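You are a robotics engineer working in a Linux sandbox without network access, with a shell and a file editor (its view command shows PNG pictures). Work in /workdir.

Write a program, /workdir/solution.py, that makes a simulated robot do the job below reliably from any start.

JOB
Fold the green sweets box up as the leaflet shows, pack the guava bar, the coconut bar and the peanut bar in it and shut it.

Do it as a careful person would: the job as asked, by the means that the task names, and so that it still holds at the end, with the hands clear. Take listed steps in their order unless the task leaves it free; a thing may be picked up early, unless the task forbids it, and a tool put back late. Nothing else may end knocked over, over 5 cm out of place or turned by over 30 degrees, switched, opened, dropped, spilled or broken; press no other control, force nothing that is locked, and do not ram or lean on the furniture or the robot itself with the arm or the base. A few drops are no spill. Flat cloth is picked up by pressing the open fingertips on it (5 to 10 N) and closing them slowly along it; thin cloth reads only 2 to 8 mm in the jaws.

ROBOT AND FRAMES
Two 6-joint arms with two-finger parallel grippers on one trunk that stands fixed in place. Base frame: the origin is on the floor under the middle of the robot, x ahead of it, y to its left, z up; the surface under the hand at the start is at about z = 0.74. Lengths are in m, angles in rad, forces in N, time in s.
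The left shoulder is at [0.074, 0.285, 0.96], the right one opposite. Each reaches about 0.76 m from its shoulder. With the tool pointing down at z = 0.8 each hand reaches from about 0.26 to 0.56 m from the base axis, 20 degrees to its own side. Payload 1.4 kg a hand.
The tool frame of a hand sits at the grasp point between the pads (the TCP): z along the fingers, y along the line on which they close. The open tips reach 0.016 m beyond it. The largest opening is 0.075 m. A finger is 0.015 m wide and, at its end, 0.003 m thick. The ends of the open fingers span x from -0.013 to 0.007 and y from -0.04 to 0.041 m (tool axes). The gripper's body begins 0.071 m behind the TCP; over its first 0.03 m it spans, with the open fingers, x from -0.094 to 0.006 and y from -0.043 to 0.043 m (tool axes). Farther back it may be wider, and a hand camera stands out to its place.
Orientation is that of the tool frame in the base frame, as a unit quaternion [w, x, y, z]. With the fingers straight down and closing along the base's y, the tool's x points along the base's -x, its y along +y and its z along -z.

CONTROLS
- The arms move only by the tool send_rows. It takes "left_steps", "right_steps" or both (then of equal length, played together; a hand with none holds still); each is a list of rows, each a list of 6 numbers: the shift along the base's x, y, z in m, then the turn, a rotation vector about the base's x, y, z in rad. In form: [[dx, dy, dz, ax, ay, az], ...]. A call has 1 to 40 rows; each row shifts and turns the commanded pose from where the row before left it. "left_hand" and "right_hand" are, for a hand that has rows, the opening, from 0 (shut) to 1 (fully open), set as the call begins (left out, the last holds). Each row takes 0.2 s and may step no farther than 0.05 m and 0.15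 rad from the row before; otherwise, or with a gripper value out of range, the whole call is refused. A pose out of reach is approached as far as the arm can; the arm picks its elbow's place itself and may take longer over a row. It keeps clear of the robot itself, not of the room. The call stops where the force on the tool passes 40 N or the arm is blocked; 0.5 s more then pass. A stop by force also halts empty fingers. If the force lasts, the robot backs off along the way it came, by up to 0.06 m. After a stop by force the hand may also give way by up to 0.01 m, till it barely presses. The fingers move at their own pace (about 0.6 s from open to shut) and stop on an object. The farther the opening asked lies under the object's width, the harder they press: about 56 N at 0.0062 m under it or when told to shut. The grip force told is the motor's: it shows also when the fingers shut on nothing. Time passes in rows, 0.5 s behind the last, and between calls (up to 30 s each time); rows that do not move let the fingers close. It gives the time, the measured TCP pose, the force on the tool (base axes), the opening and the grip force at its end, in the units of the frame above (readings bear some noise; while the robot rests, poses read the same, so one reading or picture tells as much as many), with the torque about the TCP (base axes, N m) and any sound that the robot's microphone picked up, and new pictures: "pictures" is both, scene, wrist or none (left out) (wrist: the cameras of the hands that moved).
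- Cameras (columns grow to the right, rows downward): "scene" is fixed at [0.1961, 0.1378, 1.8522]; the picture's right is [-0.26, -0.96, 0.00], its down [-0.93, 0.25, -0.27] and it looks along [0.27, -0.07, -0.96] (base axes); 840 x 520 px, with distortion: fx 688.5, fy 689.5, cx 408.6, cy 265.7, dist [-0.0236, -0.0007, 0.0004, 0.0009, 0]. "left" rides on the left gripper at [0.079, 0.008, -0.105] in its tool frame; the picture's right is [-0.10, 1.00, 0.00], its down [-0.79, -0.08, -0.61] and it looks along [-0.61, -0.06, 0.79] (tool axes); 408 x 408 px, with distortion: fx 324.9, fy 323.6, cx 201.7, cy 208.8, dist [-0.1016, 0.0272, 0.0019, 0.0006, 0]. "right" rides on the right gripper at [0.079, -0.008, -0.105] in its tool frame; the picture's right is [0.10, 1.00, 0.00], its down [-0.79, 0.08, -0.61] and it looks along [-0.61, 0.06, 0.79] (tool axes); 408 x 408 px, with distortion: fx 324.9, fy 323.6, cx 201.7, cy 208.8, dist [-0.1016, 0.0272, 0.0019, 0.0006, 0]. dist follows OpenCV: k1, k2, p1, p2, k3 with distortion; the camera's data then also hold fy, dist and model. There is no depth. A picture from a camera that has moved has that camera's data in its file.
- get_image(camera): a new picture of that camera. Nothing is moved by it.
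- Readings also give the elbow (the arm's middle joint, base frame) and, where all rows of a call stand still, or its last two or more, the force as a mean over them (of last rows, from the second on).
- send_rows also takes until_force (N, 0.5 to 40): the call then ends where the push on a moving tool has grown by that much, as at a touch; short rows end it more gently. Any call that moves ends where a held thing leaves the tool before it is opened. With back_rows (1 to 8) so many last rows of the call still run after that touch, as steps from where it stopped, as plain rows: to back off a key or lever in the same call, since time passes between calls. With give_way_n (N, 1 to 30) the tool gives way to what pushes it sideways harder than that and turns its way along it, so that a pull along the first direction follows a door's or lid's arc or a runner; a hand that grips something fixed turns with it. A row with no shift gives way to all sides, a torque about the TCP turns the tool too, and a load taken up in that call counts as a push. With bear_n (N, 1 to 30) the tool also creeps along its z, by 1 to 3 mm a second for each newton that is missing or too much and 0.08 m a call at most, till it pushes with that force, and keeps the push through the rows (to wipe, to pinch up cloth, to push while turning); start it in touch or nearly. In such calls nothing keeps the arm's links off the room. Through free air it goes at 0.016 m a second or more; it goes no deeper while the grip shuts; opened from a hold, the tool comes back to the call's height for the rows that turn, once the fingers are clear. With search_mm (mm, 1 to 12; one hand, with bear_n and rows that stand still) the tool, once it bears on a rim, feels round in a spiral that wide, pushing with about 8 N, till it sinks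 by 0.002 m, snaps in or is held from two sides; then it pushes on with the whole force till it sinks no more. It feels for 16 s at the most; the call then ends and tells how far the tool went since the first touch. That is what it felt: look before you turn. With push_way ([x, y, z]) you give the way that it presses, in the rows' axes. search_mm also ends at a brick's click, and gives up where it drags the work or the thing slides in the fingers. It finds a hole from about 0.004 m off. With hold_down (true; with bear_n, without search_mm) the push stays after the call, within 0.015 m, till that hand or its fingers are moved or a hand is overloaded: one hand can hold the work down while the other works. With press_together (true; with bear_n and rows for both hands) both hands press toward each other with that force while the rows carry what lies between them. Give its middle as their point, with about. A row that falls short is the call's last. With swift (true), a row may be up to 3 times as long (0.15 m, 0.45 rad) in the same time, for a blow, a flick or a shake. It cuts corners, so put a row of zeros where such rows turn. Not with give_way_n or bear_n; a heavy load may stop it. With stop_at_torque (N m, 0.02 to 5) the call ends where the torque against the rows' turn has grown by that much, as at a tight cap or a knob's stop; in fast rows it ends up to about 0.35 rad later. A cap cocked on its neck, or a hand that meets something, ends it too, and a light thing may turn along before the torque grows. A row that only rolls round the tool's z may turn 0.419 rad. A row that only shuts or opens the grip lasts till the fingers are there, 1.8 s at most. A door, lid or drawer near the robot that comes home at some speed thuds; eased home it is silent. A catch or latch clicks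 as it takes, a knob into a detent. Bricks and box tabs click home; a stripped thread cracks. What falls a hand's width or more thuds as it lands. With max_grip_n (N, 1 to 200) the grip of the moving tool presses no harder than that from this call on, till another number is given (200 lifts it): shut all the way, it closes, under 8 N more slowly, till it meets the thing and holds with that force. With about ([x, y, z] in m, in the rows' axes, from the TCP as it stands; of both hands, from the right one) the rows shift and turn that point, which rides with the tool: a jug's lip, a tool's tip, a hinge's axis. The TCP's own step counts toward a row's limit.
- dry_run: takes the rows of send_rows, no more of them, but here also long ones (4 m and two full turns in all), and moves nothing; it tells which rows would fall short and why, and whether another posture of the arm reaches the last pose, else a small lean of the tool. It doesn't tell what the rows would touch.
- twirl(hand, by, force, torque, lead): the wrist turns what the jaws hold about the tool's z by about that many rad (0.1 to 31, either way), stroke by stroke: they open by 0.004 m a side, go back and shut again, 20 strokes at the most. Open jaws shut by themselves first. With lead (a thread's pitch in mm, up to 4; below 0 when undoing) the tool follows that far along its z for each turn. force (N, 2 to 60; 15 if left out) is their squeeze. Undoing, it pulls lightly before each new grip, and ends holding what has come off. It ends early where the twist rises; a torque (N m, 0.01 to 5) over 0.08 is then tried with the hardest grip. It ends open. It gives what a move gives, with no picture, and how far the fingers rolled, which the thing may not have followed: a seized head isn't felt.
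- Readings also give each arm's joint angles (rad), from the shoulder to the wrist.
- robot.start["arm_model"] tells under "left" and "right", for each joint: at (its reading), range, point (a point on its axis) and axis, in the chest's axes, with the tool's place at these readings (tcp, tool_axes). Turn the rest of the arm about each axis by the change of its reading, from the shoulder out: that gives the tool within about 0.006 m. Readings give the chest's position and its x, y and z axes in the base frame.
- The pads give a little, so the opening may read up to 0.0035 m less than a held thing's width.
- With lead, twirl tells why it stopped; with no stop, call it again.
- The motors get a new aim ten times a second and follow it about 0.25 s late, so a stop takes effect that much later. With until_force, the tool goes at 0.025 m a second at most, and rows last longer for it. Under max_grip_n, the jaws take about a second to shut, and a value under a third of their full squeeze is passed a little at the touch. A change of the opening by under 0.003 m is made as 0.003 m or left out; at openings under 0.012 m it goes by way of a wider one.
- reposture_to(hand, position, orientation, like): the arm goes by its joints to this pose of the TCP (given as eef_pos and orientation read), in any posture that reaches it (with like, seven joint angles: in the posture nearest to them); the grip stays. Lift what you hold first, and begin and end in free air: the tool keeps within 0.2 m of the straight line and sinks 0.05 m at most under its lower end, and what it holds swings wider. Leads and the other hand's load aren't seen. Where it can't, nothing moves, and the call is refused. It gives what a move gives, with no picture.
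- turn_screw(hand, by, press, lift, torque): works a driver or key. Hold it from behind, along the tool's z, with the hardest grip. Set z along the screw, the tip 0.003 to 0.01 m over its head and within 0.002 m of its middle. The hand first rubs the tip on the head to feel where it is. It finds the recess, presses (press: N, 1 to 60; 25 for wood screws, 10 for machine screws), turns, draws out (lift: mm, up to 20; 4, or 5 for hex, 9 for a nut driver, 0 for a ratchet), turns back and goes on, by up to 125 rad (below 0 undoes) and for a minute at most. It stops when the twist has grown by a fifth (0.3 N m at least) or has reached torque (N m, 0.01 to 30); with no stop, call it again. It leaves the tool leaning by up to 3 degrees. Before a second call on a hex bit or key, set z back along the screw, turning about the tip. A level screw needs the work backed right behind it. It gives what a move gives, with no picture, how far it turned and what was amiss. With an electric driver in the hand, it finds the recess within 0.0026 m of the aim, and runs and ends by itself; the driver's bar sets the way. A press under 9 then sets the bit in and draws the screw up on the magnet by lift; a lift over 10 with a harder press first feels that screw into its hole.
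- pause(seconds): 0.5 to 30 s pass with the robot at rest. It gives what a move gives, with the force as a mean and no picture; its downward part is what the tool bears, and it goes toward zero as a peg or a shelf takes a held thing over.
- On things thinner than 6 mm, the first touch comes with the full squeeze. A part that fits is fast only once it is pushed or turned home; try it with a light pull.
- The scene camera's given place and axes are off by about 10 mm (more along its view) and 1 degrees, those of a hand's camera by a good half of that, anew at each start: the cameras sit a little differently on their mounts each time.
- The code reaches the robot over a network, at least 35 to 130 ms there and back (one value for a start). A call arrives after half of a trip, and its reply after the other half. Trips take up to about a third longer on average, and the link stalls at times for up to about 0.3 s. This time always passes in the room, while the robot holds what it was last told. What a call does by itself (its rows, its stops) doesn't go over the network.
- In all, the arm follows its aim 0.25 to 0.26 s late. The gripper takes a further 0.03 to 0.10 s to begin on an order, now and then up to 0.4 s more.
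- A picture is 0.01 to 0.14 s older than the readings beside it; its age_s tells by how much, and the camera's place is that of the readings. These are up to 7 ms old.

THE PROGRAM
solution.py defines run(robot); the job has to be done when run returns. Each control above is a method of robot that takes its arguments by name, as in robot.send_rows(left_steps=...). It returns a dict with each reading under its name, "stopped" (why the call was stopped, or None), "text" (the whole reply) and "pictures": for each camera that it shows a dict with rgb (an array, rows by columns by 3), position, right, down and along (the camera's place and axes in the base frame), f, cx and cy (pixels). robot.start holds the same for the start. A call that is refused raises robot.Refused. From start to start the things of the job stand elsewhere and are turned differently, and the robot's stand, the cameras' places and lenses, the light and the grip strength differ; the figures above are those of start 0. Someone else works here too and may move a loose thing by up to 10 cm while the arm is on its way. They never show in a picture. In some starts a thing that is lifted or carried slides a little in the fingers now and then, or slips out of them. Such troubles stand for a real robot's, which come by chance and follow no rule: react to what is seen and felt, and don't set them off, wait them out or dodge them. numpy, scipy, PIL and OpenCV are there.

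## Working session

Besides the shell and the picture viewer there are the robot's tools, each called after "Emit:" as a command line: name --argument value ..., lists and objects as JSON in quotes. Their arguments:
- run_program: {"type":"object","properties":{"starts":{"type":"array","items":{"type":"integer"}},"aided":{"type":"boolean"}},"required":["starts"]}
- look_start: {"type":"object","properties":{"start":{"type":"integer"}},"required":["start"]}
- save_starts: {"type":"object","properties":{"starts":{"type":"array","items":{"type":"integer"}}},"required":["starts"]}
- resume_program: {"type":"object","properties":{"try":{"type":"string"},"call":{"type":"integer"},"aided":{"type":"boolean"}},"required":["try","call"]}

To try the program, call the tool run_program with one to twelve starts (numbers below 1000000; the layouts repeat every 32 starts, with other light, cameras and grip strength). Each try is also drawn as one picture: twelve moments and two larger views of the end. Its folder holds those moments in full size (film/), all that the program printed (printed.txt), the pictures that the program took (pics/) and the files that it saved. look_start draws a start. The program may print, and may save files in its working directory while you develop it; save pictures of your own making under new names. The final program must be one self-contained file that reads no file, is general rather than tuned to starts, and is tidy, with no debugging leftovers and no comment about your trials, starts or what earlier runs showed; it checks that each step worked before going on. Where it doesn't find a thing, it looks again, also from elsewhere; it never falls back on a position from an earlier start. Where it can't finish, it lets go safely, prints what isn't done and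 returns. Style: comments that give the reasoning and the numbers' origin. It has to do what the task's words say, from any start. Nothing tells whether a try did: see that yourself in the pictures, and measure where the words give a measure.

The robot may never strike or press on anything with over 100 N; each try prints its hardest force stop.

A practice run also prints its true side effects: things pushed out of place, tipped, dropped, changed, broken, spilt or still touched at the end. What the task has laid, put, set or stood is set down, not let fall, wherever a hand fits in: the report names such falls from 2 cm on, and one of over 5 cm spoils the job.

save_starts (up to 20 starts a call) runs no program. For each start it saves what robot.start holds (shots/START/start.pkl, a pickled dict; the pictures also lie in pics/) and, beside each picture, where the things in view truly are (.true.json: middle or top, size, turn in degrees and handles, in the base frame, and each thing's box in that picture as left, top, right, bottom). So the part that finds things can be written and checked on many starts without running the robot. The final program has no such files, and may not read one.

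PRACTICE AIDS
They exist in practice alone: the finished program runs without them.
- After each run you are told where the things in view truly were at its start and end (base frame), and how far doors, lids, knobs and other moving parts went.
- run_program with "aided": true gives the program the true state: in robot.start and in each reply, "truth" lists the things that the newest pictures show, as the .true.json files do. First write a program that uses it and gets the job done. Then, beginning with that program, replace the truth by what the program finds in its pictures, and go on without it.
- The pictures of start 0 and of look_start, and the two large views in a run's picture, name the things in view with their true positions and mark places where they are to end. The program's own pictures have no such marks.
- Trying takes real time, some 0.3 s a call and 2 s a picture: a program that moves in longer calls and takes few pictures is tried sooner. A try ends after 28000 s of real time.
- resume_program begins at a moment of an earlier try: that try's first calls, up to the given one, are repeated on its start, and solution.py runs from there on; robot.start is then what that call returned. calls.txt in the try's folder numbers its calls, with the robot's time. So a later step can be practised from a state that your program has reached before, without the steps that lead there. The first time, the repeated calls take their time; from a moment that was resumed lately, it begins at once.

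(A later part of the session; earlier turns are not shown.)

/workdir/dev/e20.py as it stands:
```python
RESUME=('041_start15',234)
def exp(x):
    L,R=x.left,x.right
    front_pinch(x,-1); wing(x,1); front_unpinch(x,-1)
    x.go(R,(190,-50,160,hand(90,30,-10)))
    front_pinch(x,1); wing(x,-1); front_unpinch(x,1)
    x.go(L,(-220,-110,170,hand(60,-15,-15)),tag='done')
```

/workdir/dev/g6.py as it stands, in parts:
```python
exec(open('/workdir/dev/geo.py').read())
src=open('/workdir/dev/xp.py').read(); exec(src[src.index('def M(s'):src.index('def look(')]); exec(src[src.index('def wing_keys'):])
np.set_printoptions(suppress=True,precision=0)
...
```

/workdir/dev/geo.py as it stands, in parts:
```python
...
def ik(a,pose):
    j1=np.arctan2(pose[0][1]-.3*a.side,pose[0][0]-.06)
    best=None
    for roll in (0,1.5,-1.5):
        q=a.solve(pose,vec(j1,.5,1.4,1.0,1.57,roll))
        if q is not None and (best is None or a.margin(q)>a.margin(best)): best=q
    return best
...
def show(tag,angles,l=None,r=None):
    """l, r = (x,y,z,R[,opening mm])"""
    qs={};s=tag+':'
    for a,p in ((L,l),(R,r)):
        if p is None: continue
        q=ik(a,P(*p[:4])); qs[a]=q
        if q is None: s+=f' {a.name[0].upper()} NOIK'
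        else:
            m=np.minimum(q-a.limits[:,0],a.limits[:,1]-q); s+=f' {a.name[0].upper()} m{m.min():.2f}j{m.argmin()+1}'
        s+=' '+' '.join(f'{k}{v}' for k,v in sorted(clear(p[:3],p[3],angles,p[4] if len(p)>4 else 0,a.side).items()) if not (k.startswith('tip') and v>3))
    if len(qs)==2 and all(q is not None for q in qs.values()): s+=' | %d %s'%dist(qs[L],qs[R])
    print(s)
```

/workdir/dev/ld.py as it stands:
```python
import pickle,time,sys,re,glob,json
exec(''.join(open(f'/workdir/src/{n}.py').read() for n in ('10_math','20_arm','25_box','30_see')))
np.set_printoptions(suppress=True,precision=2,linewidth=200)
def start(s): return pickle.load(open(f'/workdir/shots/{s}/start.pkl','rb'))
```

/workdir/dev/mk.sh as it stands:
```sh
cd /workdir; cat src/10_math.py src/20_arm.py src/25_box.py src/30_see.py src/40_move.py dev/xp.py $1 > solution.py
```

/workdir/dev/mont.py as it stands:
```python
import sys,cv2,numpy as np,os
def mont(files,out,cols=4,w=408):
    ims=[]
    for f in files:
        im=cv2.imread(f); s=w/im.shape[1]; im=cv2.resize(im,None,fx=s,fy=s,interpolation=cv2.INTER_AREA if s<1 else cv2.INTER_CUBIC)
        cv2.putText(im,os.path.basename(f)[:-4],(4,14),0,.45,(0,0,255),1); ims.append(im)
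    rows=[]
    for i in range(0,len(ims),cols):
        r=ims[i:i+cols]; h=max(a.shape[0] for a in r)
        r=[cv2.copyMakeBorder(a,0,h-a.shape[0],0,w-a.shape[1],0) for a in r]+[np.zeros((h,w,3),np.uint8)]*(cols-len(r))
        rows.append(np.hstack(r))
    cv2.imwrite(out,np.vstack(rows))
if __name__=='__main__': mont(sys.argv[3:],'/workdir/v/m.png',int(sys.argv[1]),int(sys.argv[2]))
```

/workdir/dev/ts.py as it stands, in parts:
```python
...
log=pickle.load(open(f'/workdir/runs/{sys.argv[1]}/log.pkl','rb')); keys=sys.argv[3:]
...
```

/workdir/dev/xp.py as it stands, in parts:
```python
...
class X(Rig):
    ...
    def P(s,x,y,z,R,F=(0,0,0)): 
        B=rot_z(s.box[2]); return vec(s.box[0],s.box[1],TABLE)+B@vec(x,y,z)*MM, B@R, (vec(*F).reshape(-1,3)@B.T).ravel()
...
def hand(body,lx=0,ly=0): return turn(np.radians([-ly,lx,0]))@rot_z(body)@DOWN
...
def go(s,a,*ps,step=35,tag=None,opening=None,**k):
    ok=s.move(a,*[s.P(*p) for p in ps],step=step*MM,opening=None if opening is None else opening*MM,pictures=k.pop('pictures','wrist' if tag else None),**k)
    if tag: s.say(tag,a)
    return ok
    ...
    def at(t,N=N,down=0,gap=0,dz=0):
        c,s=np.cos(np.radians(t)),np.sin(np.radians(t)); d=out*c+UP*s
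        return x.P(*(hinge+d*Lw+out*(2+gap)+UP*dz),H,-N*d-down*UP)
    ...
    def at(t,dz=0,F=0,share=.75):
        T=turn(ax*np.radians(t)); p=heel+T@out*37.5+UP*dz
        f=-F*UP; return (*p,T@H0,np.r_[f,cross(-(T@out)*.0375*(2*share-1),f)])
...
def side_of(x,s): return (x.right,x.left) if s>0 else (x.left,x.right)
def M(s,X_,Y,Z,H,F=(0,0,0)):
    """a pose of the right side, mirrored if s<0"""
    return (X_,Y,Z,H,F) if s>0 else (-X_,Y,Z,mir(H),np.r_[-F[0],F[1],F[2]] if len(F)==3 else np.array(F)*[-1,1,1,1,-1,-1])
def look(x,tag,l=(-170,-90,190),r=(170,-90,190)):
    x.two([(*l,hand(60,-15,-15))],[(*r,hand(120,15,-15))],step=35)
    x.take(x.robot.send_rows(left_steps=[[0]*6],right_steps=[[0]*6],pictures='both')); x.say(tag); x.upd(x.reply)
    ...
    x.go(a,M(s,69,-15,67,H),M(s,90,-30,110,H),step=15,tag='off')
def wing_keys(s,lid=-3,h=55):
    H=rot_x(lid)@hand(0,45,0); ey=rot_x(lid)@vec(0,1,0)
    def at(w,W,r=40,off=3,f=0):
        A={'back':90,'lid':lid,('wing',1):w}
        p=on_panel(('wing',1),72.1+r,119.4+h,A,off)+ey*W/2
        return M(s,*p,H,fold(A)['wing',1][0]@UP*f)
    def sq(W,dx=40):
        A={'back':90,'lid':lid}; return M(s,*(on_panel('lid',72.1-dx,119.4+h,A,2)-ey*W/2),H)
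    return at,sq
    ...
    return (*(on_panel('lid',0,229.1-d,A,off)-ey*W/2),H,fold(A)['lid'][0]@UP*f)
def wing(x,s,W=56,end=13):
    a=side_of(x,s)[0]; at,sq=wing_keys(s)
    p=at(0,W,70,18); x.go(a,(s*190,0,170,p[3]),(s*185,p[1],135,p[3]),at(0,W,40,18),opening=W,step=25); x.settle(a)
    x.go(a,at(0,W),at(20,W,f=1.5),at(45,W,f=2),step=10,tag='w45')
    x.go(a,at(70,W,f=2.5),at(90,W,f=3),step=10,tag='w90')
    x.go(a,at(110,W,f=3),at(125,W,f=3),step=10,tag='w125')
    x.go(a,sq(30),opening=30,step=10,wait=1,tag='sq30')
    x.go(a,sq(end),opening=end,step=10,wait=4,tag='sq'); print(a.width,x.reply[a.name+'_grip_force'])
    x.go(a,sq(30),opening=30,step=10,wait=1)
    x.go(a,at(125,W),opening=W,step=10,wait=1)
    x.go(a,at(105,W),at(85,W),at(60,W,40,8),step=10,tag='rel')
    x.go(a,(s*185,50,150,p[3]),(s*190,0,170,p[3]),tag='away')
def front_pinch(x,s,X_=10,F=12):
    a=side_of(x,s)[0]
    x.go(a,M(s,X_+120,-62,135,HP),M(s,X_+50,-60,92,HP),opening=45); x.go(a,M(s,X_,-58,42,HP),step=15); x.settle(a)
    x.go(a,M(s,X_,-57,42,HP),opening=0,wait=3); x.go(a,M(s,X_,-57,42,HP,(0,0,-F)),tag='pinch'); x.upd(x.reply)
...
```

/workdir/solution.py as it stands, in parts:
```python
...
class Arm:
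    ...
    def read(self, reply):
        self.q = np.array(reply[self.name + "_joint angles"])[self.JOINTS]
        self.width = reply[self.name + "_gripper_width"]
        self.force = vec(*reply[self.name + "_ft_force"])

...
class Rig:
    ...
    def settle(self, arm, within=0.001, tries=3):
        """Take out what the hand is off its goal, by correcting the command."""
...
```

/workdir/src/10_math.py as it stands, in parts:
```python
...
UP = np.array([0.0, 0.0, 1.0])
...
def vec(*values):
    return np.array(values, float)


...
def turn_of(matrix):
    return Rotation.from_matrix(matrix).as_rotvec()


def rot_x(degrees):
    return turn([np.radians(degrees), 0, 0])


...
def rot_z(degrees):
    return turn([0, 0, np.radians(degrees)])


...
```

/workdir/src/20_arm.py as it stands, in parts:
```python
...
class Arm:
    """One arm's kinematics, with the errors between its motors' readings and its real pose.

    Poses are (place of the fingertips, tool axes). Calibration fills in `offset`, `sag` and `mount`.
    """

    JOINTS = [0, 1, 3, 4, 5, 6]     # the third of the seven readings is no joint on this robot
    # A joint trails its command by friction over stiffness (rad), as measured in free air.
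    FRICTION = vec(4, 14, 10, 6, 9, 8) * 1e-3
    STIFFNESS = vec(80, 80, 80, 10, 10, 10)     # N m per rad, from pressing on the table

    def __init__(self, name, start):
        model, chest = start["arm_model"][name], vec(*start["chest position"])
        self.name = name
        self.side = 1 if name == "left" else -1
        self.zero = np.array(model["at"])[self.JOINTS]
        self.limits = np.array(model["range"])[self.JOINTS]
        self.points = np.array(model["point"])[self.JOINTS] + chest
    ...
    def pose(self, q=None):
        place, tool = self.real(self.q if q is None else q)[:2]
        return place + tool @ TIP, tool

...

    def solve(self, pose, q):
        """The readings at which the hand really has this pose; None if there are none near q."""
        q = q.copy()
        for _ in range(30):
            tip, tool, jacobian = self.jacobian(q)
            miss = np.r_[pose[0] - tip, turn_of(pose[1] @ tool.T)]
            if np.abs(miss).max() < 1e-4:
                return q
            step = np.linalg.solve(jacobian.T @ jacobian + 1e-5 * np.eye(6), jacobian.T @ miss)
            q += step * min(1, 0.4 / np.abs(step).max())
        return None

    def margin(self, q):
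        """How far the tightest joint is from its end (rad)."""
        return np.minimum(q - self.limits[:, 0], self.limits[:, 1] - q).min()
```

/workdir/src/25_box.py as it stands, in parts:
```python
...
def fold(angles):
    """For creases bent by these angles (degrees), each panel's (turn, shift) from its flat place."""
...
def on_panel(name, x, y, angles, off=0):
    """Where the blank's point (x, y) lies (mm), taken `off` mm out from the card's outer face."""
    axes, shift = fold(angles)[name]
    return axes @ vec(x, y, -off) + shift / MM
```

Emit:
resume_program --try "041_start15" --call 234 --aided true

```text
start 15: the program crashed; ended at 512 s after 6 calls; force stops 0; side effects: db box front is still touched; picture: runs/042_start15/film.png
truly, at the start (base frame, m): green sweets box middle [0.458, -0.019, 0.741], turned -160.0 degrees; guava bar middle [0.429, 0.255, 0.748], turned -56.0 degrees; green sweets box inside top [0.459, -0.022, 0.743], turned -160.0 degrees; coconut bar middle [0.465, -0.351, 0.748], turned -177.0 degrees; peanut bar middle [0.536, 0.236, 0.748], turned -78.0 degrees; green sweets box right inner wall middle [0.285, -0.083, 0.741], turned to -0.0 degrees (shut 90.0, open 0.0); green sweets box right wall top middle [0.317, -0.071, 0.741], turned to -0.0 degrees (shut 90.0, open 0.0); green sweets box right outer wall middle [0.35, -0.059, 0.741], turned to -0.0 degrees (shut 90.0, open 0.0); green sweets box right back ear middle [0.39, -0.136, 0.741], turned to 0.0 degrees (shut 90.0, open 0.0); green sweets box right lid wing middle [0.429, -0.216, 0.741], turned to 0.0 degrees (shut 90.0, open 0.0); green sweets box right front ear middle [0.329, 0.026, 0.741], turned to -0.0 degrees (shut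 90.0, open 0.0); green sweets box back wall middle [0.489, -0.101, 0.741], turned to -0.0 degrees (shut 90.0, open 0.0); green sweets box lid middle [0.519, -0.182, 0.741], turned to -0.0 degrees (shut 90.0, open 0.0); green sweets box front wall middle [0.427, 0.064, 0.741], turned to 0.0 degrees (shut 90.0, open 0.0); green sweets box tuck flap middle [0.547, -0.26, 0.741], turned to -0.0 degrees (shut 90.0, open 0.0); green sweets box left back ear middle [0.586, -0.063, 0.741], turned to 0.0 degrees (shut 90.0, open 0.0)
truly, at the end (base frame, m): green sweets box middle [0.413, -0.031, 0.743], turned -88.0 degrees; guava bar middle [0.413, -0.022, 0.753], turned -86.0 degrees; coconut bar middle [0.413, -0.04, 0.77], turned -91.0 degrees; peanut bar middle [0.413, -0.02, 0.787], turned -90.0 degrees; green sweets box front wall middle [0.354, -0.033, 0.773], turned to 88.9 degrees (shut 90.0, open 0.0); green sweets box left inner wall middle [0.408, 0.046, 0.776], turned to 97.5 degrees (shut 90.0, open 0.0); green sweets box left wall top middle [0.407, 0.049, 0.807], turned to 81.8 degrees (shut 90.0, open 0.0); green sweets box left outer wall middle [0.408, 0.053, 0.775], turned to 89.6 degrees (shut 90.0, open 0.0); green sweets box right inner wall middle [0.415, -0.107, 0.775], turned to 86.5 degrees (shut 90.0, open 0.0); green sweets box right wall top middle [0.414, -0.111, 0.806], turned to 92.8 degrees (shut 90.0, open 0.0); green sweets box back wall middle [0.468, -0.028, 0.777], turned to 89.2 degrees (shut 90.0, open 0.0); green sweets box right outer wall middle [0.415, -0.114, 0.775], turned to 89.6 degrees (shut 90.0, open 0.0); green sweets box lid middle [0.47, -0.028, 0.863], turned to -3.4 degrees (shut 90.0, open 0.0); green sweets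 box left lid wing middle [0.466, 0.067, 0.863], turned to 0.1 degrees (shut 90.0, open 0.0); green sweets box tuck flap middle [0.453, -0.029, 0.938], turned to 45.2 degrees (shut 90.0, open 0.0); green sweets box right lid wing middle [0.474, -0.124, 0.864], turned to 0.4 degrees (shut 90.0, open 0.0)
truly, parts that move: green sweets box right inner wall turns from 90 (shut) to 0 (open) degrees: -0 at the start, -0 to 86.5 on the way, 86.5 at the end; green sweets box right wall top turns from 90 (shut) to 0 (open) degrees: -0 at the start, -0 to 93.1 on the way, 92.8 at the end; green sweets box right outer wall turns from 90 (shut) to 0 (open) degrees: -0 at the start, -0 to 89.6 on the way, 89.6 at the end; green sweets box right back ear turns from 90 (shut) to 0 (open) degrees: 0 at the start, 0 to 0 on the way, 0 at the end; green sweets box right lid wing turns from 90 (shut) to 0 (open) degrees: 0 at the start, 0 to 0.4 on the way, 0.4 at the end; green sweets box right front ear turns from 90 (shut) to 0 (open) degrees: -0 at the start, -0 to -0 on the way, -0 at the end; green sweets box back wall turns from 90 (shut) to 0 (open) degrees: -0 at the start, -0 to 89.4 on the way, 89.2 at the end; green sweets box lid turns from 90 (shut) to 0 (open) degrees: -0 at the start, -15.4 to 1.1 on the way, -3.4 at the end
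240 pinch -12,-59,39 g -10,-57,42 F -0,-1,12 B89 F89 L-3 LI98 LO90 LT82 RI86 RO90 RT93 T45 BOX -1 2 2 y1 t2
Traceback (most recent call last):
  File "solution.py", line 527, in run
    try: exp(x)
         ~~~^^^
  File "solution.py", line 775, in exp
    front_pinch(x,-1); wing(x,1); front_unpinch(x,-1)
                       ~~~~^^^^^
  File "solution.py", line 755, in wing
    p=at(0,W,70,18); x.go(a,(s*190,0,170,p[3]),(s*185,p[1],135,p[3]),at(0,W,40,18),opening=W,step=25); x.settle(a)
                     ~~~~^^^^^^^^^^^^^^^^^^^^^^^^^^^^^^^^^^^^^^^^^^^^^^^^^^^^^^^^^^^^^^^^^^^^^^^^^^^^
  File "solution.py", line 548, in go
    ok=s.move(a,*[s.P(*p) for p in ps],step=step*MM,opening=None if opening is None else opening*MM,pictures=k.pop('pictures','wrist' if tag else None),**k)
  File "solution.py", line 468, in move
    goals = self.path(arm, poses, step, ramp) or [(arm.goal, arm.push)]
            ~~~~~~~~~^^^^^^^^^^^^^^^^^^^^^^^^
  File "solution.py", line 422, in path
    raise Trouble(f"the {arm.name} hand cannot reach {pose[0].round(3)} {q}")
<run_path>.Trouble: the right hand cannot reach [ 0.5 -0.2  0.9] [-0.2  1.2  0.7  1.6  0.8  1.3]
```

```bash
cd /workdir; python - <<'E'
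s=open('dev/xp.py').read()
s=s.replace("p=at(0,W,70,18); x.go(a,(s*190,0,170,p[3]),(s*185,p[1],135,p[3]),at(0,W,40,18),opening=W,step=25); x.settle(a)",
"p=at(0,W,70,18); x.go(a,(s*175,0,130,p[3]),(s*170,p[1]-10,110,p[3]),at(0,W,40,14),opening=W,step=25); x.settle(a)")
s=s.replace("x.go(a,(s*185,50,150,p[3]),(s*190,0,170,p[3]),tag='away')","x.go(a,(s*170,50,120,p[3]),(s*175,0,130,p[3]),tag='away')")
a=s.index('def front_pinch')
s=s[:a]+s[a:].replace('HP','H0').replace("def front_pinch","H0=hand(180,45,0)\ndef front_pinch")
open('dev/xp.py','w').write(s)
E
cat > dev/dry.py <<'E'
"""run an experiment offline against an ideal robot, to catch reach errors"""
import sys,pickle,numpy as np,os
src=open('/workdir/solution.py').read(); G={'__name__':'x'}; exec(src,G)
RES=G['RESUME']; log=pickle.load(open(f'/workdir/runs/{RES[0]}/log.pkl','rb'))
class Rb:
    start=log[RES[1]-1]
    def send_rows(s,**k):
        r=dict(s.start); r['truth']=[]; r['text']=''; r['stopped']=None
        for a in s.x.arms:
            q=a.goal; r[a.name+'_joint angles']=[q[0],q[1],0,*q[2:]]
        return r
    def pause(s,**k): return s.send_rows()
rb=Rb(); x=G['X'](rb); rb.x=x; G['X'].say=lambda *a,**k:None
G['exp'](x); print('reach ok',x.n)
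E
sh dev/mk.sh dev/e20.py; python dev/dry.py 2>&1 | tail -5
```

```text
  File "<string>", line 759, in wing
  File "<string>", line 548, in go
  File "<string>", line 468, in move
  File "<string>", line 422, in path
x.Trouble: the left hand cannot reach [0.5 0.  0.9] [0.3 0.7 1.7 0.5 0.8 2. ]
```

```bash
cd /workdir; cat > dev/g7.py <<'E'
exec(open('/workdir/dev/geo.py').read())
src=open('/workdir/dev/xp.py').read(); exec(src[src.index('def M(s'):src.index('def look(')])
np.set_printoptions(suppress=True,precision=0)
U={'front':90,'back':90,'lid':-3,'tuck':55,**{(e,s):90 for e in ('front ear','back ear','outer','top','inner') for s in (1,-1)}}
for BOX in ([.42,0,-90],[.42,-.03,-87]):
  for body,lx in ((0,30),(0,45),(0,60),(0,75),(10,45),(180,60),(180,70),(180,80)):
    for s in (1,-1):
        out=[]
        for X_,Y in ((32,56),(77,47),(140,104)):
            p=M(s,X_,Y,119,rot_x(-3)@hand(body,lx,0)); a=R if s>0 else L
            q=ik(a,P(*p[:4])); m=np.minimum(q-a.limits[:,0],a.limits[:,1]-q); out.append(f'{m.min():.2f}j{m.argmin()+1}')
        print(BOX,body,lx,s,*out)
E
python dev/g7.py
```

```text
[0.42, 0, -90] 0 30 1 0.12j6 0.23j6 0.41j6
[0.42, 0, -90] 0 30 -1 0.12j6 0.23j6 0.41j4
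[0.42, 0, -90] 0 45 1 0.14j6 0.27j6 0.49j6
[0.42, 0, -90] 0 45 -1 0.14j6 0.27j6 0.49j4
[0.42, 0, -90] 0 60 1 0.08j6 0.28j6 0.49j5
[0.42, 0, -90] 0 60 -1 0.08j6 0.28j6 0.49j5
[0.42, 0, -90] 0 75 1 -0.17j6 0.16j6 0.23j5
[0.42, 0, -90] 0 75 -1 -0.17j6 0.16j6 0.23j5
[0.42, 0, -90] 10 45 1 0.32j6 0.45j6 0.46j4
[0.42, 0, -90] 10 45 -1 0.32j6 0.45j6 0.46j4
[0.42, 0, -90] 180 60 1 0.55j5 0.51j5 0.49j5
[0.42, 0, -90] 180 60 -1 0.55j5 0.51j5 0.49j5
[0.42, 0, -90] 180 70 1 0.38j5 0.34j5 0.31j5
[0.42, 0, -90] 180 70 -1 0.38j5 0.34j5 0.31j5
[0.42, 0, -90] 180 80 1 0.24j5 0.17j5 0.14j5
[0.42, 0, -90] 180 80 -1 0.24j5 0.17j5 0.14j5
[0.42, -0.03, -87] 0 30 1 0.25j6 0.37j6 0.28j4
[0.42, -0.03, -87] 0 30 -1 -0.01j6 0.09j6 0.29j6
[0.42, -0.03, -87] 0 45 1 0.30j6 0.44j6 0.29j4
[0.42, -0.03, -87] 0 45 -1 -0.02j6 0.10j6 0.34j6
[0.42, -0.03, -87] 0 60 1 0.31j6 0.49j5 0.21j4
[0.42, -0.03, -87] 0 60 -1 -0.12j6 0.04j6 0.36j6
[0.42, -0.03, -87] 0 75 1 0.21j6 0.23j5 -0.09j4
[0.42, -0.03, -87] 0 75 -1 -0.44j6 -0.23j6 0.23j5
[0.42, -0.03, -87] 10 45 1 0.47j6 0.62j6 0.25j4
[0.42, -0.03, -87] 10 45 -1 0.16j6 0.28j6 0.51j6
[0.42, -0.03, -87] 180 60 1 0.51j5 0.49j5 0.21j4
[0.42, -0.03, -87] 180 60 -1 0.60j5 0.56j5 0.50j5
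[0.42, -0.03, -87] 180 70 1 0.33j5 0.31j5 0.07j4
[0.42, -0.03, -87] 180 70 -1 0.46j5 0.40j5 0.32j5
[0.42, -0.03, -87] 180 80 1 0.16j5 0.14j5 -0.38j4
[0.42, -0.03, -87] 180 80 -1 0.34j5 0.26j5 0.15j5
```

```bash
cd /workdir; python - <<'E'
s=open('src/20_arm.py').read()
a=s.index('    def solve('); b=s.index('    def margin(')
s=s[:a]+'''    def solve(self, pose, q, lean=15):
        """The readings near q at which the hand really has this pose; None if there are none.

        Where a joint comes to its end, the fingertips still go to their place, and the hand may be
        turned by up to `lean` degrees from what was asked.
        """
        low, high = self.limits[:, 0] + self.SPARE, self.limits[:, 1] - self.SPARE
        weights = vec(1, 1, 1, 0.02, 0.02, 0.02)
        q = np.clip(q, low, high)
        for _ in range(30):
            tip, tool, jacobian = self.jacobian(q)
            miss = np.r_[pose[0] - tip, turn_of(pose[1] @ tool.T)]
            free = np.ones(6, bool)
            for _ in range(3):
                part = jacobian * weights[:, None] * free
                step = np.linalg.solve(part.T @ part + 1e-8 * np.eye(6), part.T @ (miss * weights))
                stuck = ((q <= low) & (step < 0)) | ((q >= high) & (step > 0))
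                if not stuck.any():
                    break
                free &= ~stuck
            size = np.abs(step).max()
            q = np.clip(q + step * min(1, 0.4 / (size + 1e-9)), low, high)
            if size < 2e-3:
                near = np.linalg.norm(miss[:3]) < 0.003 and np.linalg.norm(miss[3:]) < np.radians(lean) + 0.01
                return q if near else None
        return None

'''+s[b:]
s=s.replace("    STIFFNESS =","    SPARE = 0.07                    # rad kept from each joint's end, for the lead and for pressing\n    STIFFNESS =")
open('src/20_arm.py','w').write(s)
E
sh dev/mk.sh dev/e20.py; python dev/dry.py 2>&1 | tail -5
```

```text
0.0539 0.1
0.0538 0.0
reach ok 270
```

Emit:
resume_program --try "041_start15" --call 234 --aided true

```text
start 15: the program ran to its end; ended at 588 s after 46 calls; force stops 0; side effects: none; picture: runs/043_start15/film.png
truly, at the start (base frame, m): green sweets box middle [0.458, -0.019, 0.741], turned -160.0 degrees; guava bar middle [0.429, 0.255, 0.748], turned -56.0 degrees; green sweets box inside top [0.459, -0.022, 0.743], turned -160.0 degrees; coconut bar middle [0.465, -0.351, 0.748], turned -177.0 degrees; peanut bar middle [0.536, 0.236, 0.748], turned -78.0 degrees; green sweets box right inner wall middle [0.285, -0.083, 0.741], turned to -0.0 degrees (shut 90.0, open 0.0); green sweets box right wall top middle [0.317, -0.071, 0.741], turned to -0.0 degrees (shut 90.0, open 0.0); green sweets box right outer wall middle [0.35, -0.059, 0.741], turned to -0.0 degrees (shut 90.0, open 0.0); green sweets box right back ear middle [0.39, -0.136, 0.741], turned to 0.0 degrees (shut 90.0, open 0.0); green sweets box right lid wing middle [0.429, -0.216, 0.741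], turned to 0.0 degrees (shut 90.0, open 0.0); green sweets box right front ear middle [0.329, 0.026, 0.741], turned to -0.0 degrees (shut 90.0, open 0.0); green sweets box back wall middle [0.489, -0.101, 0.741], turned to -0.0 degrees (shut 90.0, open 0.0); green sweets box lid middle [0.519, -0.182, 0.741], turned to -0.0 degrees (shut 90.0, open 0.0); green sweets box front wall middle [0.427, 0.064, 0.741], turned to 0.0 degrees (shut 90.0, open 0.0); green sweets box tuck flap middle [0.547, -0.26, 0.741], turned to -0.0 degrees (shut 90.0, open 0.0); green sweets box left back ear middle [0.586, -0.063, 0.741], turned to 0.0 degrees (shut 90.0, open 0.0)
truly, at the end (base frame, m): green sweets box middle [0.405, -0.032, 0.741], turned -90.0 degrees; guava bar middle [0.406, -0.023, 0.751], turned -88.0 degrees; green sweets box inside top [0.409, -0.032, 0.743], turned -90.0 degrees; coconut bar middle [0.407, -0.042, 0.768], turned -94.0 degrees; peanut bar middle [0.408, -0.023, 0.785], turned -93.0 degrees; green sweets box right lid wing middle [0.452, -0.127, 0.859], turned to 2.6 degrees (shut 90.0, open 0.0); green sweets box right wall top middle [0.405, -0.112, 0.804], turned to 92.8 degrees (shut 90.0, open 0.0); green sweets box right outer wall middle [0.405, -0.115, 0.773], turned to 89.6 degrees (shut 90.0, open 0.0); green sweets box right inner wall middle [0.405, -0.108, 0.773], turned to 86.5 degrees (shut 90.0, open 0.0); green sweets box left lid wing middle [0.451, 0.063, 0.859], turned to 4.6 degrees (shut 90.0, open 0.0); green sweets box left wall top middle [0.405, 0.048, 0.805], turned to 81.8 degrees (shut 90.0, open 0.0); green sweets box tuck flap middle [0.423, -0.032, 0.93], turned to 45.1 degrees (shut 90.0, open 0.0); green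 sweets box left outer wall middle [0.405, 0.052, 0.773], turned to 89.6 degrees (shut 90.0, open 0.0); green sweets box left inner wall middle [0.405, 0.045, 0.774], turned to 97.5 degrees (shut 90.0, open 0.0); green sweets box lid middle [0.453, -0.032, 0.859], turned to 6.7 degrees (shut 90.0, open 0.0); green sweets box front wall middle [0.348, -0.032, 0.773], turned to 90.0 degrees (shut 90.0, open 0.0)
truly, parts that move: green sweets box right inner wall turns from 90 (shut) to 0 (open) degrees: -0 at the start, -0 to 86.5 on the way, 86.5 at the end; green sweets box right wall top turns from 90 (shut) to 0 (open) degrees: -0 at the start, -0 to 92.9 on the way, 92.8 at the end; green sweets box right outer wall turns from 90 (shut) to 0 (open) degrees: -0 at the start, -0 to 89.6 on the way, 89.6 at the end; green sweets box right back ear turns from 90 (shut) to 0 (open) degrees: 0 at the start, 0 to 0 on the way, 0 at the end; green sweets box right lid wing turns from 90 (shut) to 0 (open) degrees: 0 at the start, 0 to 16.1 on the way, 2.6 at the end; green sweets box right front ear turns from 90 (shut) to 0 (open) degrees: -0 at the start, -0 to -0 on the way, -0 at the end; green sweets box back wall turns from 90 (shut) to 0 (open) degrees: -0 at the start, -0 to 91.2 on the way, 91 at the end; green sweets box lid turns from 90 (shut) to 0 (open) degrees: -0 at the start, -4.1 to 19.6 on the way, 6.7 at the end
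241 pinch -13,-60,38 g -10,-57,42 F -1,0,10 B89 F90 L-4 LI98 LO90 LT82 RI86 RO90 RT93 T45 
244 w45 104,67,122 g 104,62,119 F 2,4,0 B91 F91 L8 LI98 LO90 LT82 RI86 RO90 RT93 RW12 T45 BOX 0 0 2 y0 t1
245 w90 80,63,130 g 77,47,120 F 4,5,-1 B91 F91 L15 LO90 LT82 RI86 RO90 RT93 RW10 T45 BOX 0 0 2 y0 t2
246 w125 52,71,137 g 53,52,120 F 2,0,1 B91 F91 L11 LO90 LT82 RI86 RO90 RT93 RW13 T45 BOX -0 -1 2 y0 t2
247 sq30 37,60,128 g 32,48,120 F 4,4,-0 B91 F90 L13 LO90 LT82 RI86 RO90 RT93 RW16 T45 BOX -0 -1 1 y0 t1
248 sq 37,64,127 g 32,56,119 F 2,-2,0 B91 F90 L8 LO90 LT82 RI86 RO90 RT93 RW12 T45 BOX -0 -1 1 y0 t1
0.0124 0.1
251 rel 97,65,129 g 100,58,119 F -1,-3,1 B91 F90 L11 LO90 LT82 RI86 RO90 RT93 RW6 T45 BOX 2 -3 1 y-2 t1
252 away 175,3,133 g 175,0,130 F 2,3,-0 B91 F90 L5 LO90 LT82 RI86 RO90 RT93 RW3 T45 BOX 2 -3 -0 y-2 t0
255 free -200,-60,163 g -200,-60,160 F 1,-0,0 B91 F90 L5 LO90 LT82 RI86 RO90 RT93 RW3 T45 BOX 2 -3 -0 y-1 t0
263 pinch 14,-58,39 g 10,-57,42 F 0,-1,13 B91 F90 L5 LI98 LO90 LT82 RI86 RO90 RT93 RW3 T45 BOX 0 -2 -0 y-1 t0
268 w45 -107,62,117 g -104,62,119 F -2,3,-1 B91 F91 L11 LI98 LO90 LT82 LW15 RI86 RO90 RT93 RW3 T45 BOX -1 -0 1 y1 t1
269 w90 -82,60,124 g -77,47,120 F -4,5,1 B91 F91 L18 LI98 LO90 LT82 LW16 RI86 RO90 RT93 RW3 T45 BOX 0 0 1 y1 t1
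270 w125 -56,68,127 g -53,52,120 F -2,-2,1 B91 F91 L15 LI98 LO90 LT82 LW12 RI86 RO90 RT93 RW3 T45 BOX 0 0 1 y1 t0
271 sq30 -40,59,122 g -32,48,120 F -2,1,2 B91 F90 L15 LI98 LO90 LT82 LW15 RI86 RO90 RT93 RW3 T45 BOX 0 0 1 y1 t0
272 sq -38,61,118 g -32,56,119 F -2,-1,0 B91 F90 L10 LI98 LO90 LT82 LW12 RI86 RO90 RT93 RW3 T45 BOX 0 0 -0 y1 t0
0.0131 0.0
275 rel -99,61,124 g -100,58,119 F 1,-1,1 B91 F90 L12 LI98 LO90 LT82 LW8 RI86 RO90 RT93 RW3 T45 BOX -3 -4 1 y3 t0
276 away -174,-3,129 g -175,0,130 F 0,3,-1 B91 F90 L7 LI98 LO90 LT82 LW5 RI86 RO90 RT93 RW3 T45 BOX -3 -4 -0 y3 t0
279 free 200,-61,160 g 200,-60,160 F -1,-1,-0 B91 F90 L7 LI98 LO90 LT82 LW5 RI86 RO90 RT93 RW3 T45 BOX -2 -1 -0 y1 t0
280 done -223,-112,168 g -220,-110,170 F -0,2,-0 F90 L7 LI98 LO90 LT82 LW5 RI86 RO90 RT93 RW3 T45
```

```bash
cd /workdir; grep -h -E "ear (90|top)|f90|f175|b90|b133|b145|b155|b163|press |front top|tuck top" runs/02[5-9]_start15/printed.txt runs/03[0-8]_start15/printed.txt | cut -c1-150 | awk '!s[$0]++' | head -50
```

```text
17 front top 33,-75,21 g 35,-79,25 F 0,-2,27 F41 
27 tuck top -2,243,19 g -0,246,25 F 0,2,26 F16 T47 BOX 0 2 -0 y0 t0
36 f90 27,-63,46 g 30,-60,46 F 2,-5,-2 F82 
37 f175 27,-25,22 g 30,-22,8 F 1,-6,17 F144 LFE-18 RFE-18 
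43 b90 3,49,67 g -0,60,56 F 3,0,3 B4 F142 L135 LFE-15 RFE-15 T20 BOX 1 -0 -0 y1 t0
44 b133 3,20,54 g -0,24,42 F 5,6,8 B28 F141 L139 LFE-14 LW-6 RFE-14 T13 BOX 1 -0 -0 y1 t0
46 b145 -4,-13,43 g -0,16,34 F 3,0,7 B41 F79 L140 LW-9 RFE-11 RW-9 T-3 BOX -4 -24 -0 y1 t0
47 b155 -4,-22,30 g -0,11,27 F 1,1,9 B56 F57 L140 LW-10 RFE-11 RW-10 T-18 BOX -4 -24 -0 y1 t0
48 b163 -4,-25,20 g 0,8,20 F 1,-0,11 B66 F44 L140 LW-11 RFE-11 RW-11 T-35 BOX -4 -24 -0 y1 t0
45 b90 3,51,62 g 0,60,51 F 1,3,4 B96 F148 L2 LFE-28 RFE-28 T20 
46 b133 3,12,45 g -0,25,40 F 3,2,4 B136 F148 L2 LFE-28 RFE-28 T20 
48 b145 -1,-3,41 g -0,18,33 F 5,5,9 B140 F88 LBE-6 RBE-6 RFE-13 T19 BOX -3 -13 -0 y1 t0
49 b155 -1,-5,38 g -0,13,26 F 1,4,11 B143 F88 LBE-12 RBE-12 RFE-13 T19 BOX -3 -13 -0 y1 t0
50 b163 -0,-7,35 g 0,10,19 F 3,5,18 B146 F88 LBE-18 RBE-18 RFE-13 T19 BOX -3 -13 -0 y1 t0
49 press 2,35,23 g -0,17,32 F 2,3,16 B138 F89 L-7 LBE-3 RBE-3 RFE-13 T14 BOX 1 1 -0 y1 t0
48 press 3,5,36 g -0,13,31 F 2,7,13 B146 F149 L-15 LBE-23 LFE-29 RBE-23 RFE-29 T18 
77 front ear 90 88,-29,29 g 86,-19,27 F 2,-1,-0 F92 LBE-8 LFE-14 RBE-8 RFE83 RO-2 BOX 1 1 1 y0 t1
78 front ear top 46,-49,26 g 47,-37,26 F 0,2,-1 B78 F73 LBE-8 LFE-14 RBE-8 RFE169 
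82 back ear 90 80,17,31 g 86,19,27 F 1,2,-2 B82 LBE-8 LFE-14 RBE99 RFE96 
83 back ear top 41,49,36 g 47,37,26 F 2,-3,1 B68 L-2 LBE-8 LFE-14 RBE156 RFE96 
101 front ear 90 -88,-27,26 g -86,-20,28 F -3,-2,1 F92 LBE-8 LFE83 RBE88 RFE96 
102 front ear top -49,-46,22 g -47,-38,27 F 1,2,1 B69 F78 LBE-8 LFE163 RBE88 RFE96 
106 back ear 90 -88,31,36 g -86,28,36 F -1,3,-3 LBE83 LFE92 RBE88 RFE96 BOX 0 0 3 y0 t2
107 back ear top -47,52,34 g -47,45,31 F -3,-2,-0 B69 L-2 LBE159 LFE92 RBE88 RFE96 
```

```bash
cd /workdir; ls runs/043_start15/pics | head -40; python dev/mont.py 4 408 $(ls runs/043_start15/pics/*right.png | head -8)
```

```text
292_left.json
292_left.png
292_right.json
292_right.png
299_left.json
299_left.png
302_left.json
302_left.png
302_right.json
302_right.png
303_left.json
303_left.png
303_right.json
303_right.png
304_left.json
304_left.png
304_right.json
304_right.png
305_left.json
305_left.png
305_right.json
305_right.png
306_left.json
306_left.png
306_right.json
306_right.png
310_left.json
310_left.png
310_right.json
310_right.png
311_left.json
311_left.png
311_right.json
311_right.png
314_left.json
314_left.png
322_right.json
322_right.png
328_left.json
328_left.png
```

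View /workdir/v/m.png

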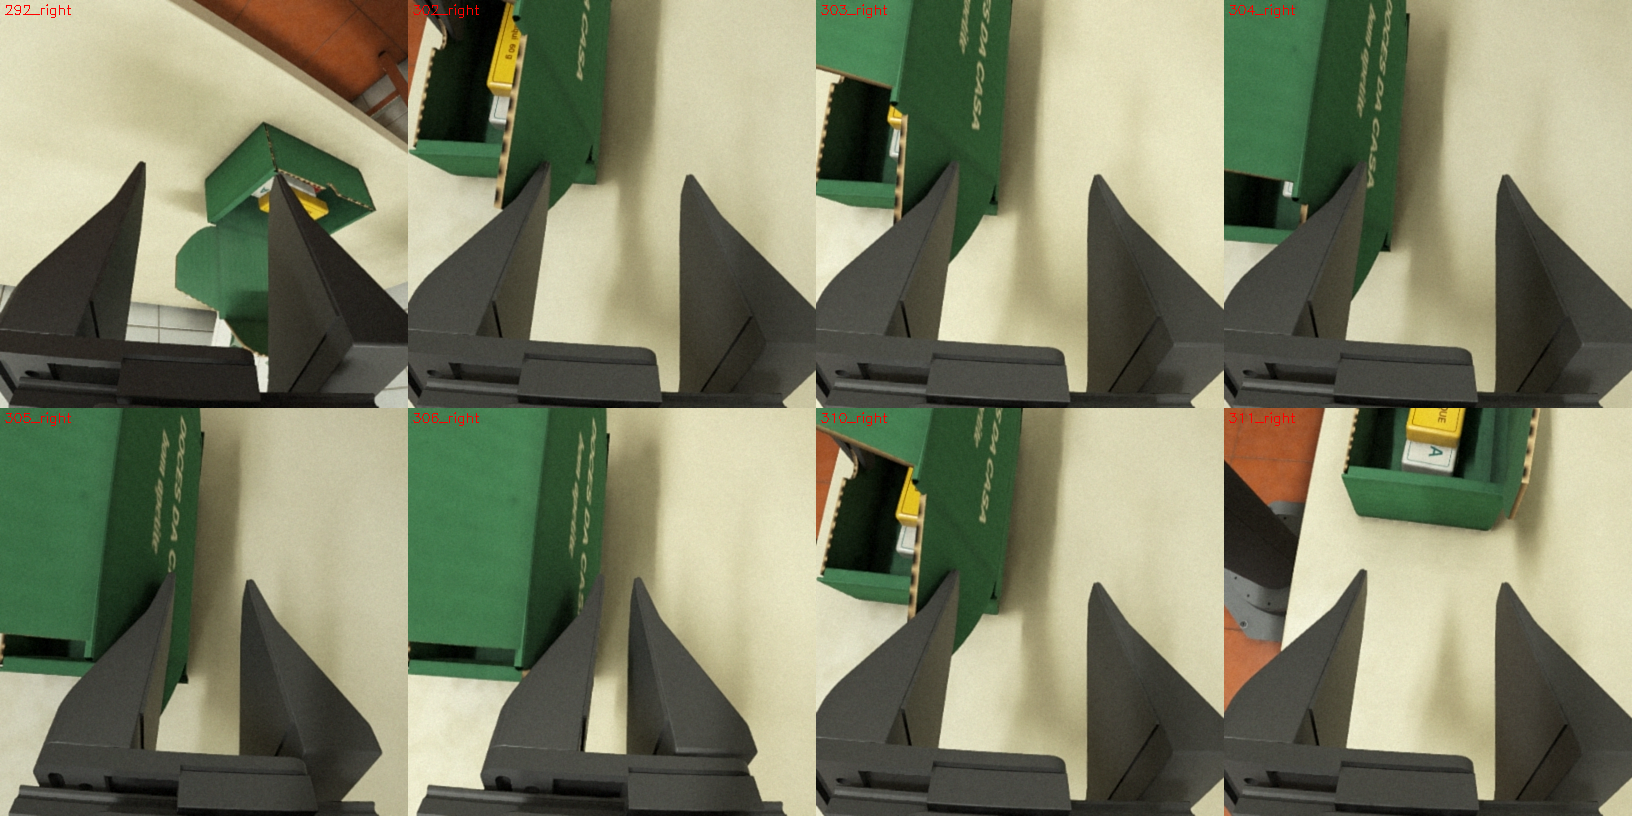

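```bash
cd /workdir; python - <<'E'
s=open('dev/xp.py').read()
a=s.index('def wing_keys'); b=s.index('def vee')
s=s[:a]+'''def wing_keys(s,h=52):
    def at(w,W,r=40,off=3,f=0,lid=0,yaw=0):
        A={'back':90,'lid':lid,('wing',1):w}; H=rot_z(yaw)@hand(0,50,0); ey=rot_z(yaw)@vec(0,1,0)
        p=on_panel(('wing',1),72.1+r,119.4+h,A,off)+ey*W/2
        return M(s,*p,H,fold(A)['wing',1][0]@UP*f)
    def sq(W,dx=40,lid=-2):
        A={'back':90,'lid':lid}; return M(s,*(on_panel('lid',72.1-dx,119.4+h,A,2)-vec(0,W/2,0)),hand(0,50,0))
    return at,sq
'''+s[b:]
a=s.index('def wing(x'); b=s.index('H0=hand(180')
s=s[:a]+'''def wing(x,s,W=58,end=13):
    a=side_of(x,s)[0]; at,sq=wing_keys(s)
    p=at(0,W,70,18,lid=-4,yaw=15); x.go(a,(s*175,0,130,p[3]),(s*165,p[1]-10,110,p[3]),at(0,W,44,14,lid=-4,yaw=15),opening=W,step=25); x.settle(a)
    x.go(a,at(0,W,44,lid=-2,yaw=15),at(20,W,44,f=1.5,lid=10,yaw=15),at(45,W,40,f=2,lid=11,yaw=10),step=10,tag='w45')
    x.go(a,at(70,W,38,f=2.5,lid=8,yaw=3),at(90,W,38,f=3,lid=2),step=10,tag='w90')
    x.go(a,at(110,W,f=3,lid=-2),at(125,W,f=3,lid=-3),step=10,tag='w125')
    x.go(a,sq(30),opening=30,step=10,wait=1,tag='sq30')
    x.go(a,sq(end),opening=end,step=10,wait=4,tag='sq'); print(a.width,x.reply[a.name+'_grip_force'])
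    x.go(a,sq(30),opening=30,step=10,wait=1)
    x.go(a,at(125,W,lid=-2),opening=W,step=10,wait=1)
    x.go(a,at(105,W),at(85,W),at(60,W,40,8),step=10,tag='rel')
    x.go(a,(s*170,50,120,p[3]),(s*175,0,130,p[3]),tag='away')
'''+s[b:]
open('dev/xp.py','w').write(s)
E
sh dev/mk.sh dev/e20.py; python dev/dry.py 2>&1 | tail -2
```

```text
0.0538 0.0
reach ok 270
```

Emit:
resume_program --try "041_start15" --call 234 --aided true

```text
start 15: the program ran to its end; ended at 588 s after 47 calls; force stops 0; side effects: none; picture: runs/044_start15/film.png
truly, at the start (base frame, m): green sweets box middle [0.458, -0.019, 0.741], turned -160.0 degrees; guava bar middle [0.429, 0.255, 0.748], turned -56.0 degrees; green sweets box inside top [0.459, -0.022, 0.743], turned -160.0 degrees; coconut bar middle [0.465, -0.351, 0.748], turned -177.0 degrees; peanut bar middle [0.536, 0.236, 0.748], turned -78.0 degrees; green sweets box right inner wall middle [0.285, -0.083, 0.741], turned to -0.0 degrees (shut 90.0, open 0.0); green sweets box right wall top middle [0.317, -0.071, 0.741], turned to -0.0 degrees (shut 90.0, open 0.0); green sweets box right outer wall middle [0.35, -0.059, 0.741], turned to -0.0 degrees (shut 90.0, open 0.0); green sweets box right back ear middle [0.39, -0.136, 0.741], turned to 0.0 degrees (shut 90.0, open 0.0); green sweets box right lid wing middle [0.429, -0.216, 0.741], turned to 0.0 degrees (shut 90.0, open 0.0); green sweets box right front ear middle [0.329, 0.026, 0.741], turned to -0.0 degrees (shut 90.0, open 0.0); green sweets box back wall middle [0.489, -0.101, 0.741], turned to -0.0 degrees (shut 90.0, open 0.0); green sweets box lid middle [0.519, -0.182, 0.741], turned to -0.0 degrees (shut 90.0, open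 0.0); green sweets box front wall middle [0.427, 0.064, 0.741], turned to 0.0 degrees (shut 90.0, open 0.0); green sweets box tuck flap middle [0.547, -0.26, 0.741], turned to -0.0 degrees (shut 90.0, open 0.0); green sweets box left back ear middle [0.586, -0.063, 0.741], turned to 0.0 degrees (shut 90.0, open 0.0)
truly, at the end (base frame, m): green sweets box middle [0.41, -0.032, 0.741], turned -89.0 degrees; guava bar middle [0.411, -0.023, 0.751], turned -87.0 degrees; green sweets box inside top [0.414, -0.032, 0.743], turned -89.0 degrees; coconut bar middle [0.412, -0.042, 0.768], turned -93.0 degrees; peanut bar middle [0.413, -0.022, 0.785], turned -93.0 degrees; green sweets box right lid wing middle [0.449, -0.111, 0.86], turned to 70.3 degrees (shut 90.0, open 0.0); green sweets box right wall top middle [0.411, -0.112, 0.804], turned to 92.5 degrees (shut 90.0, open 0.0); green sweets box right outer wall middle [0.412, -0.115, 0.773], turned to 89.6 degrees (shut 90.0, open 0.0); green sweets box right inner wall middle [0.411, -0.108, 0.773], turned to 86.8 degrees (shut 90.0, open 0.0); green sweets box left wall top middle [0.408, 0.048, 0.805], turned to 82.1 degrees (shut 90.0, open 0.0); green sweets box left lid wing middle [0.445, 0.049, 0.86], turned to 68.9 degrees (shut 90.0, open 0.0); green sweets box tuck flap middle [0.451, -0.031, 0.934], turned to 45.2 degrees (shut 90.0, open 0.0); green sweets box left outer wall middle [0.408, 0.052, 0.773], turned to 89.6 degrees (shut 90.0, open 0.0); green sweets box left inner wall middle [0.408, 0.045, 0.774], turned to 97.2 degrees (shut 90.0, open 0.0); green sweets box lid middle [0.469, -0.031, 0.859], turned to -0.9 degrees (shut 90.0, open 0.0); green sweets box front wall middle [0.353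, -0.033, 0.773], turned to 90.0 degrees (shut 90.0, open 0.0)
truly, parts that move: green sweets box right inner wall turns from 90 (shut) to 0 (open) degrees: -0 at the start, -0 to 86.8 on the way, 86.8 at the end; green sweets box right wall top turns from 90 (shut) to 0 (open) degrees: -0 at the start, -0 to 92.9 on the way, 92.5 at the end; green sweets box right outer wall turns from 90 (shut) to 0 (open) degrees: -0 at the start, -0 to 89.6 on the way, 89.6 at the end; green sweets box right back ear turns from 90 (shut) to 0 (open) degrees: 0 at the start, 0 to 89.5 on the way, 89.5 at the end; green sweets box right lid wing turns from 90 (shut) to 0 (open) degrees: 0 at the start, 0 to 166.5 on the way, 70.3 at the end; green sweets box right front ear turns from 90 (shut) to 0 (open) degrees: -0 at the start, -0 to 89.6 on the way, 89.5 at the end; green sweets box back wall turns from 90 (shut) to 0 (open) degrees: -0 at the start, -0 to 91.2 on the way, 89.2 at the end; green sweets box lid turns from 90 (shut) to 0 (open) degrees: -0 at the start, -5.5 to 8.6 on the way, -0.9 at the end
241 pinch -13,-60,38 g -10,-57,42 F 1,1,9 B89 F90 L-4 LI98 LO90 LT82 RI86 RO90 RT93 T45 
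246 w45 100,51,112 g 99,51,111 F 4,7,-3 B91 F91 L9 LFE90 LI98 LO90 LT82 RI86 RO90 RT93 RW40 T45 BOX 0 0 2 y0 t1
247 w90 72,42,118 g 77,46,115 F 2,3,-0 B91 F90 LFE90 LI98 LO90 LT82 RI86 RO90 RT93 RW96 T45 
248 w125 50,55,129 g 53,53,118 F 2,-5,1 B90 F90 L-4 LFE90 LI98 LO90 LT82 RI86 RO90 RT93 RW126 T45 
249 sq30 35,46,119 g 32,47,116 F 2,3,-1 B89 F90 LFE90 LI98 LO90 LT82 RI86 RO90 RT93 RW147 T45 
250 sq 34,54,120 g 32,55,116 F 0,-2,1 B90 F90 L-2 LO90 LT82 RI87 RO90 RT93 RW166 T45 
0.0131 1.0
253 rel 99,49,120 g 100,56,116 F 0,-4,0 F90 L-4 LBE90 LFE90 LI97 LO90 LT82 RBE90 RI87 RO90 RT93 RW56 
254 away 174,0,131 g 175,-0,130 F 1,4,-1 B89 F90 LBE90 LI97 LO90 LT82 RI87 RO90 RT93 RW70 
257 free -200,-63,162 g -200,-60,160 F -0,-3,-1 LBE90 LI97 LO90 LT82 RI87 RO90 RT93 RW70 T45 
265 pinch 13,-56,40 g 10,-57,42 F 0,0,12 B89 F90 LBE90 LI97 LO90 LT82 RI87 RO90 RT93 RW70 T45 
269 w45 -99,47,107 g -99,51,111 F -2,4,-1 B91 F91 L8 LI97 LO90 LT82 LW44 RFE90 RI87 RO90 RT93 RW70 BOX 0 0 1 y0 t1
270 w90 -74,39,114 g -77,46,115 F -1,2,-1 B91 F90 LI97 LO90 LT82 LW91 RFE90 RI87 RO90 RT93 T45 
271 w125 -51,53,120 g -53,53,118 F -2,-3,1 B90 F90 L-2 LI97 LO90 LT82 LW126 RI87 RO90 RT93 RW70 T45 
272 sq30 -36,44,113 g -32,47,116 F -2,-1,1 B89 F90 LBE90 LI97 LO90 LT82 LW145 RI87 RO90 RT93 T45 
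273 sq -35,52,113 g -32,55,116 F -1,-3,0 B90 F90 L-2 LBE90 LI97 LO90 LT82 LW166 RI87 RO90 RT92 T45 
0.013 0.6
276 rel -98,45,112 g -100,56,116 F -0,-4,0 F90 L-6 LBE90 LI97 LO90 LT82 LW61 RBE90 RFE90 RI87 RO90 RT92 
277 away -174,-4,130 g -175,-0,130 F -1,4,-1 B89 F90 LI97 LO90 LT82 LW69 RBE90 RI87 RO90 RT92 RW70 
280 free 199,-61,161 g 200,-60,160 F -0,-0,-0 LBE90 LI97 LO90 LT82 LW69 RBE90 RI87 RO90 RT92 RW70 T45 
281 done -221,-115,169 g -220,-110,170 F 1,2,1 F90 LI97 LO90 LT82 LW69 RI87 RO90 RT92 RW70 T45
```

```bash
cd /workdir; python dev/mont.py 4 408 $(ls runs/044_start15/pics/*right.png | head -9 | tail -8)
```

```text
(no output)
```

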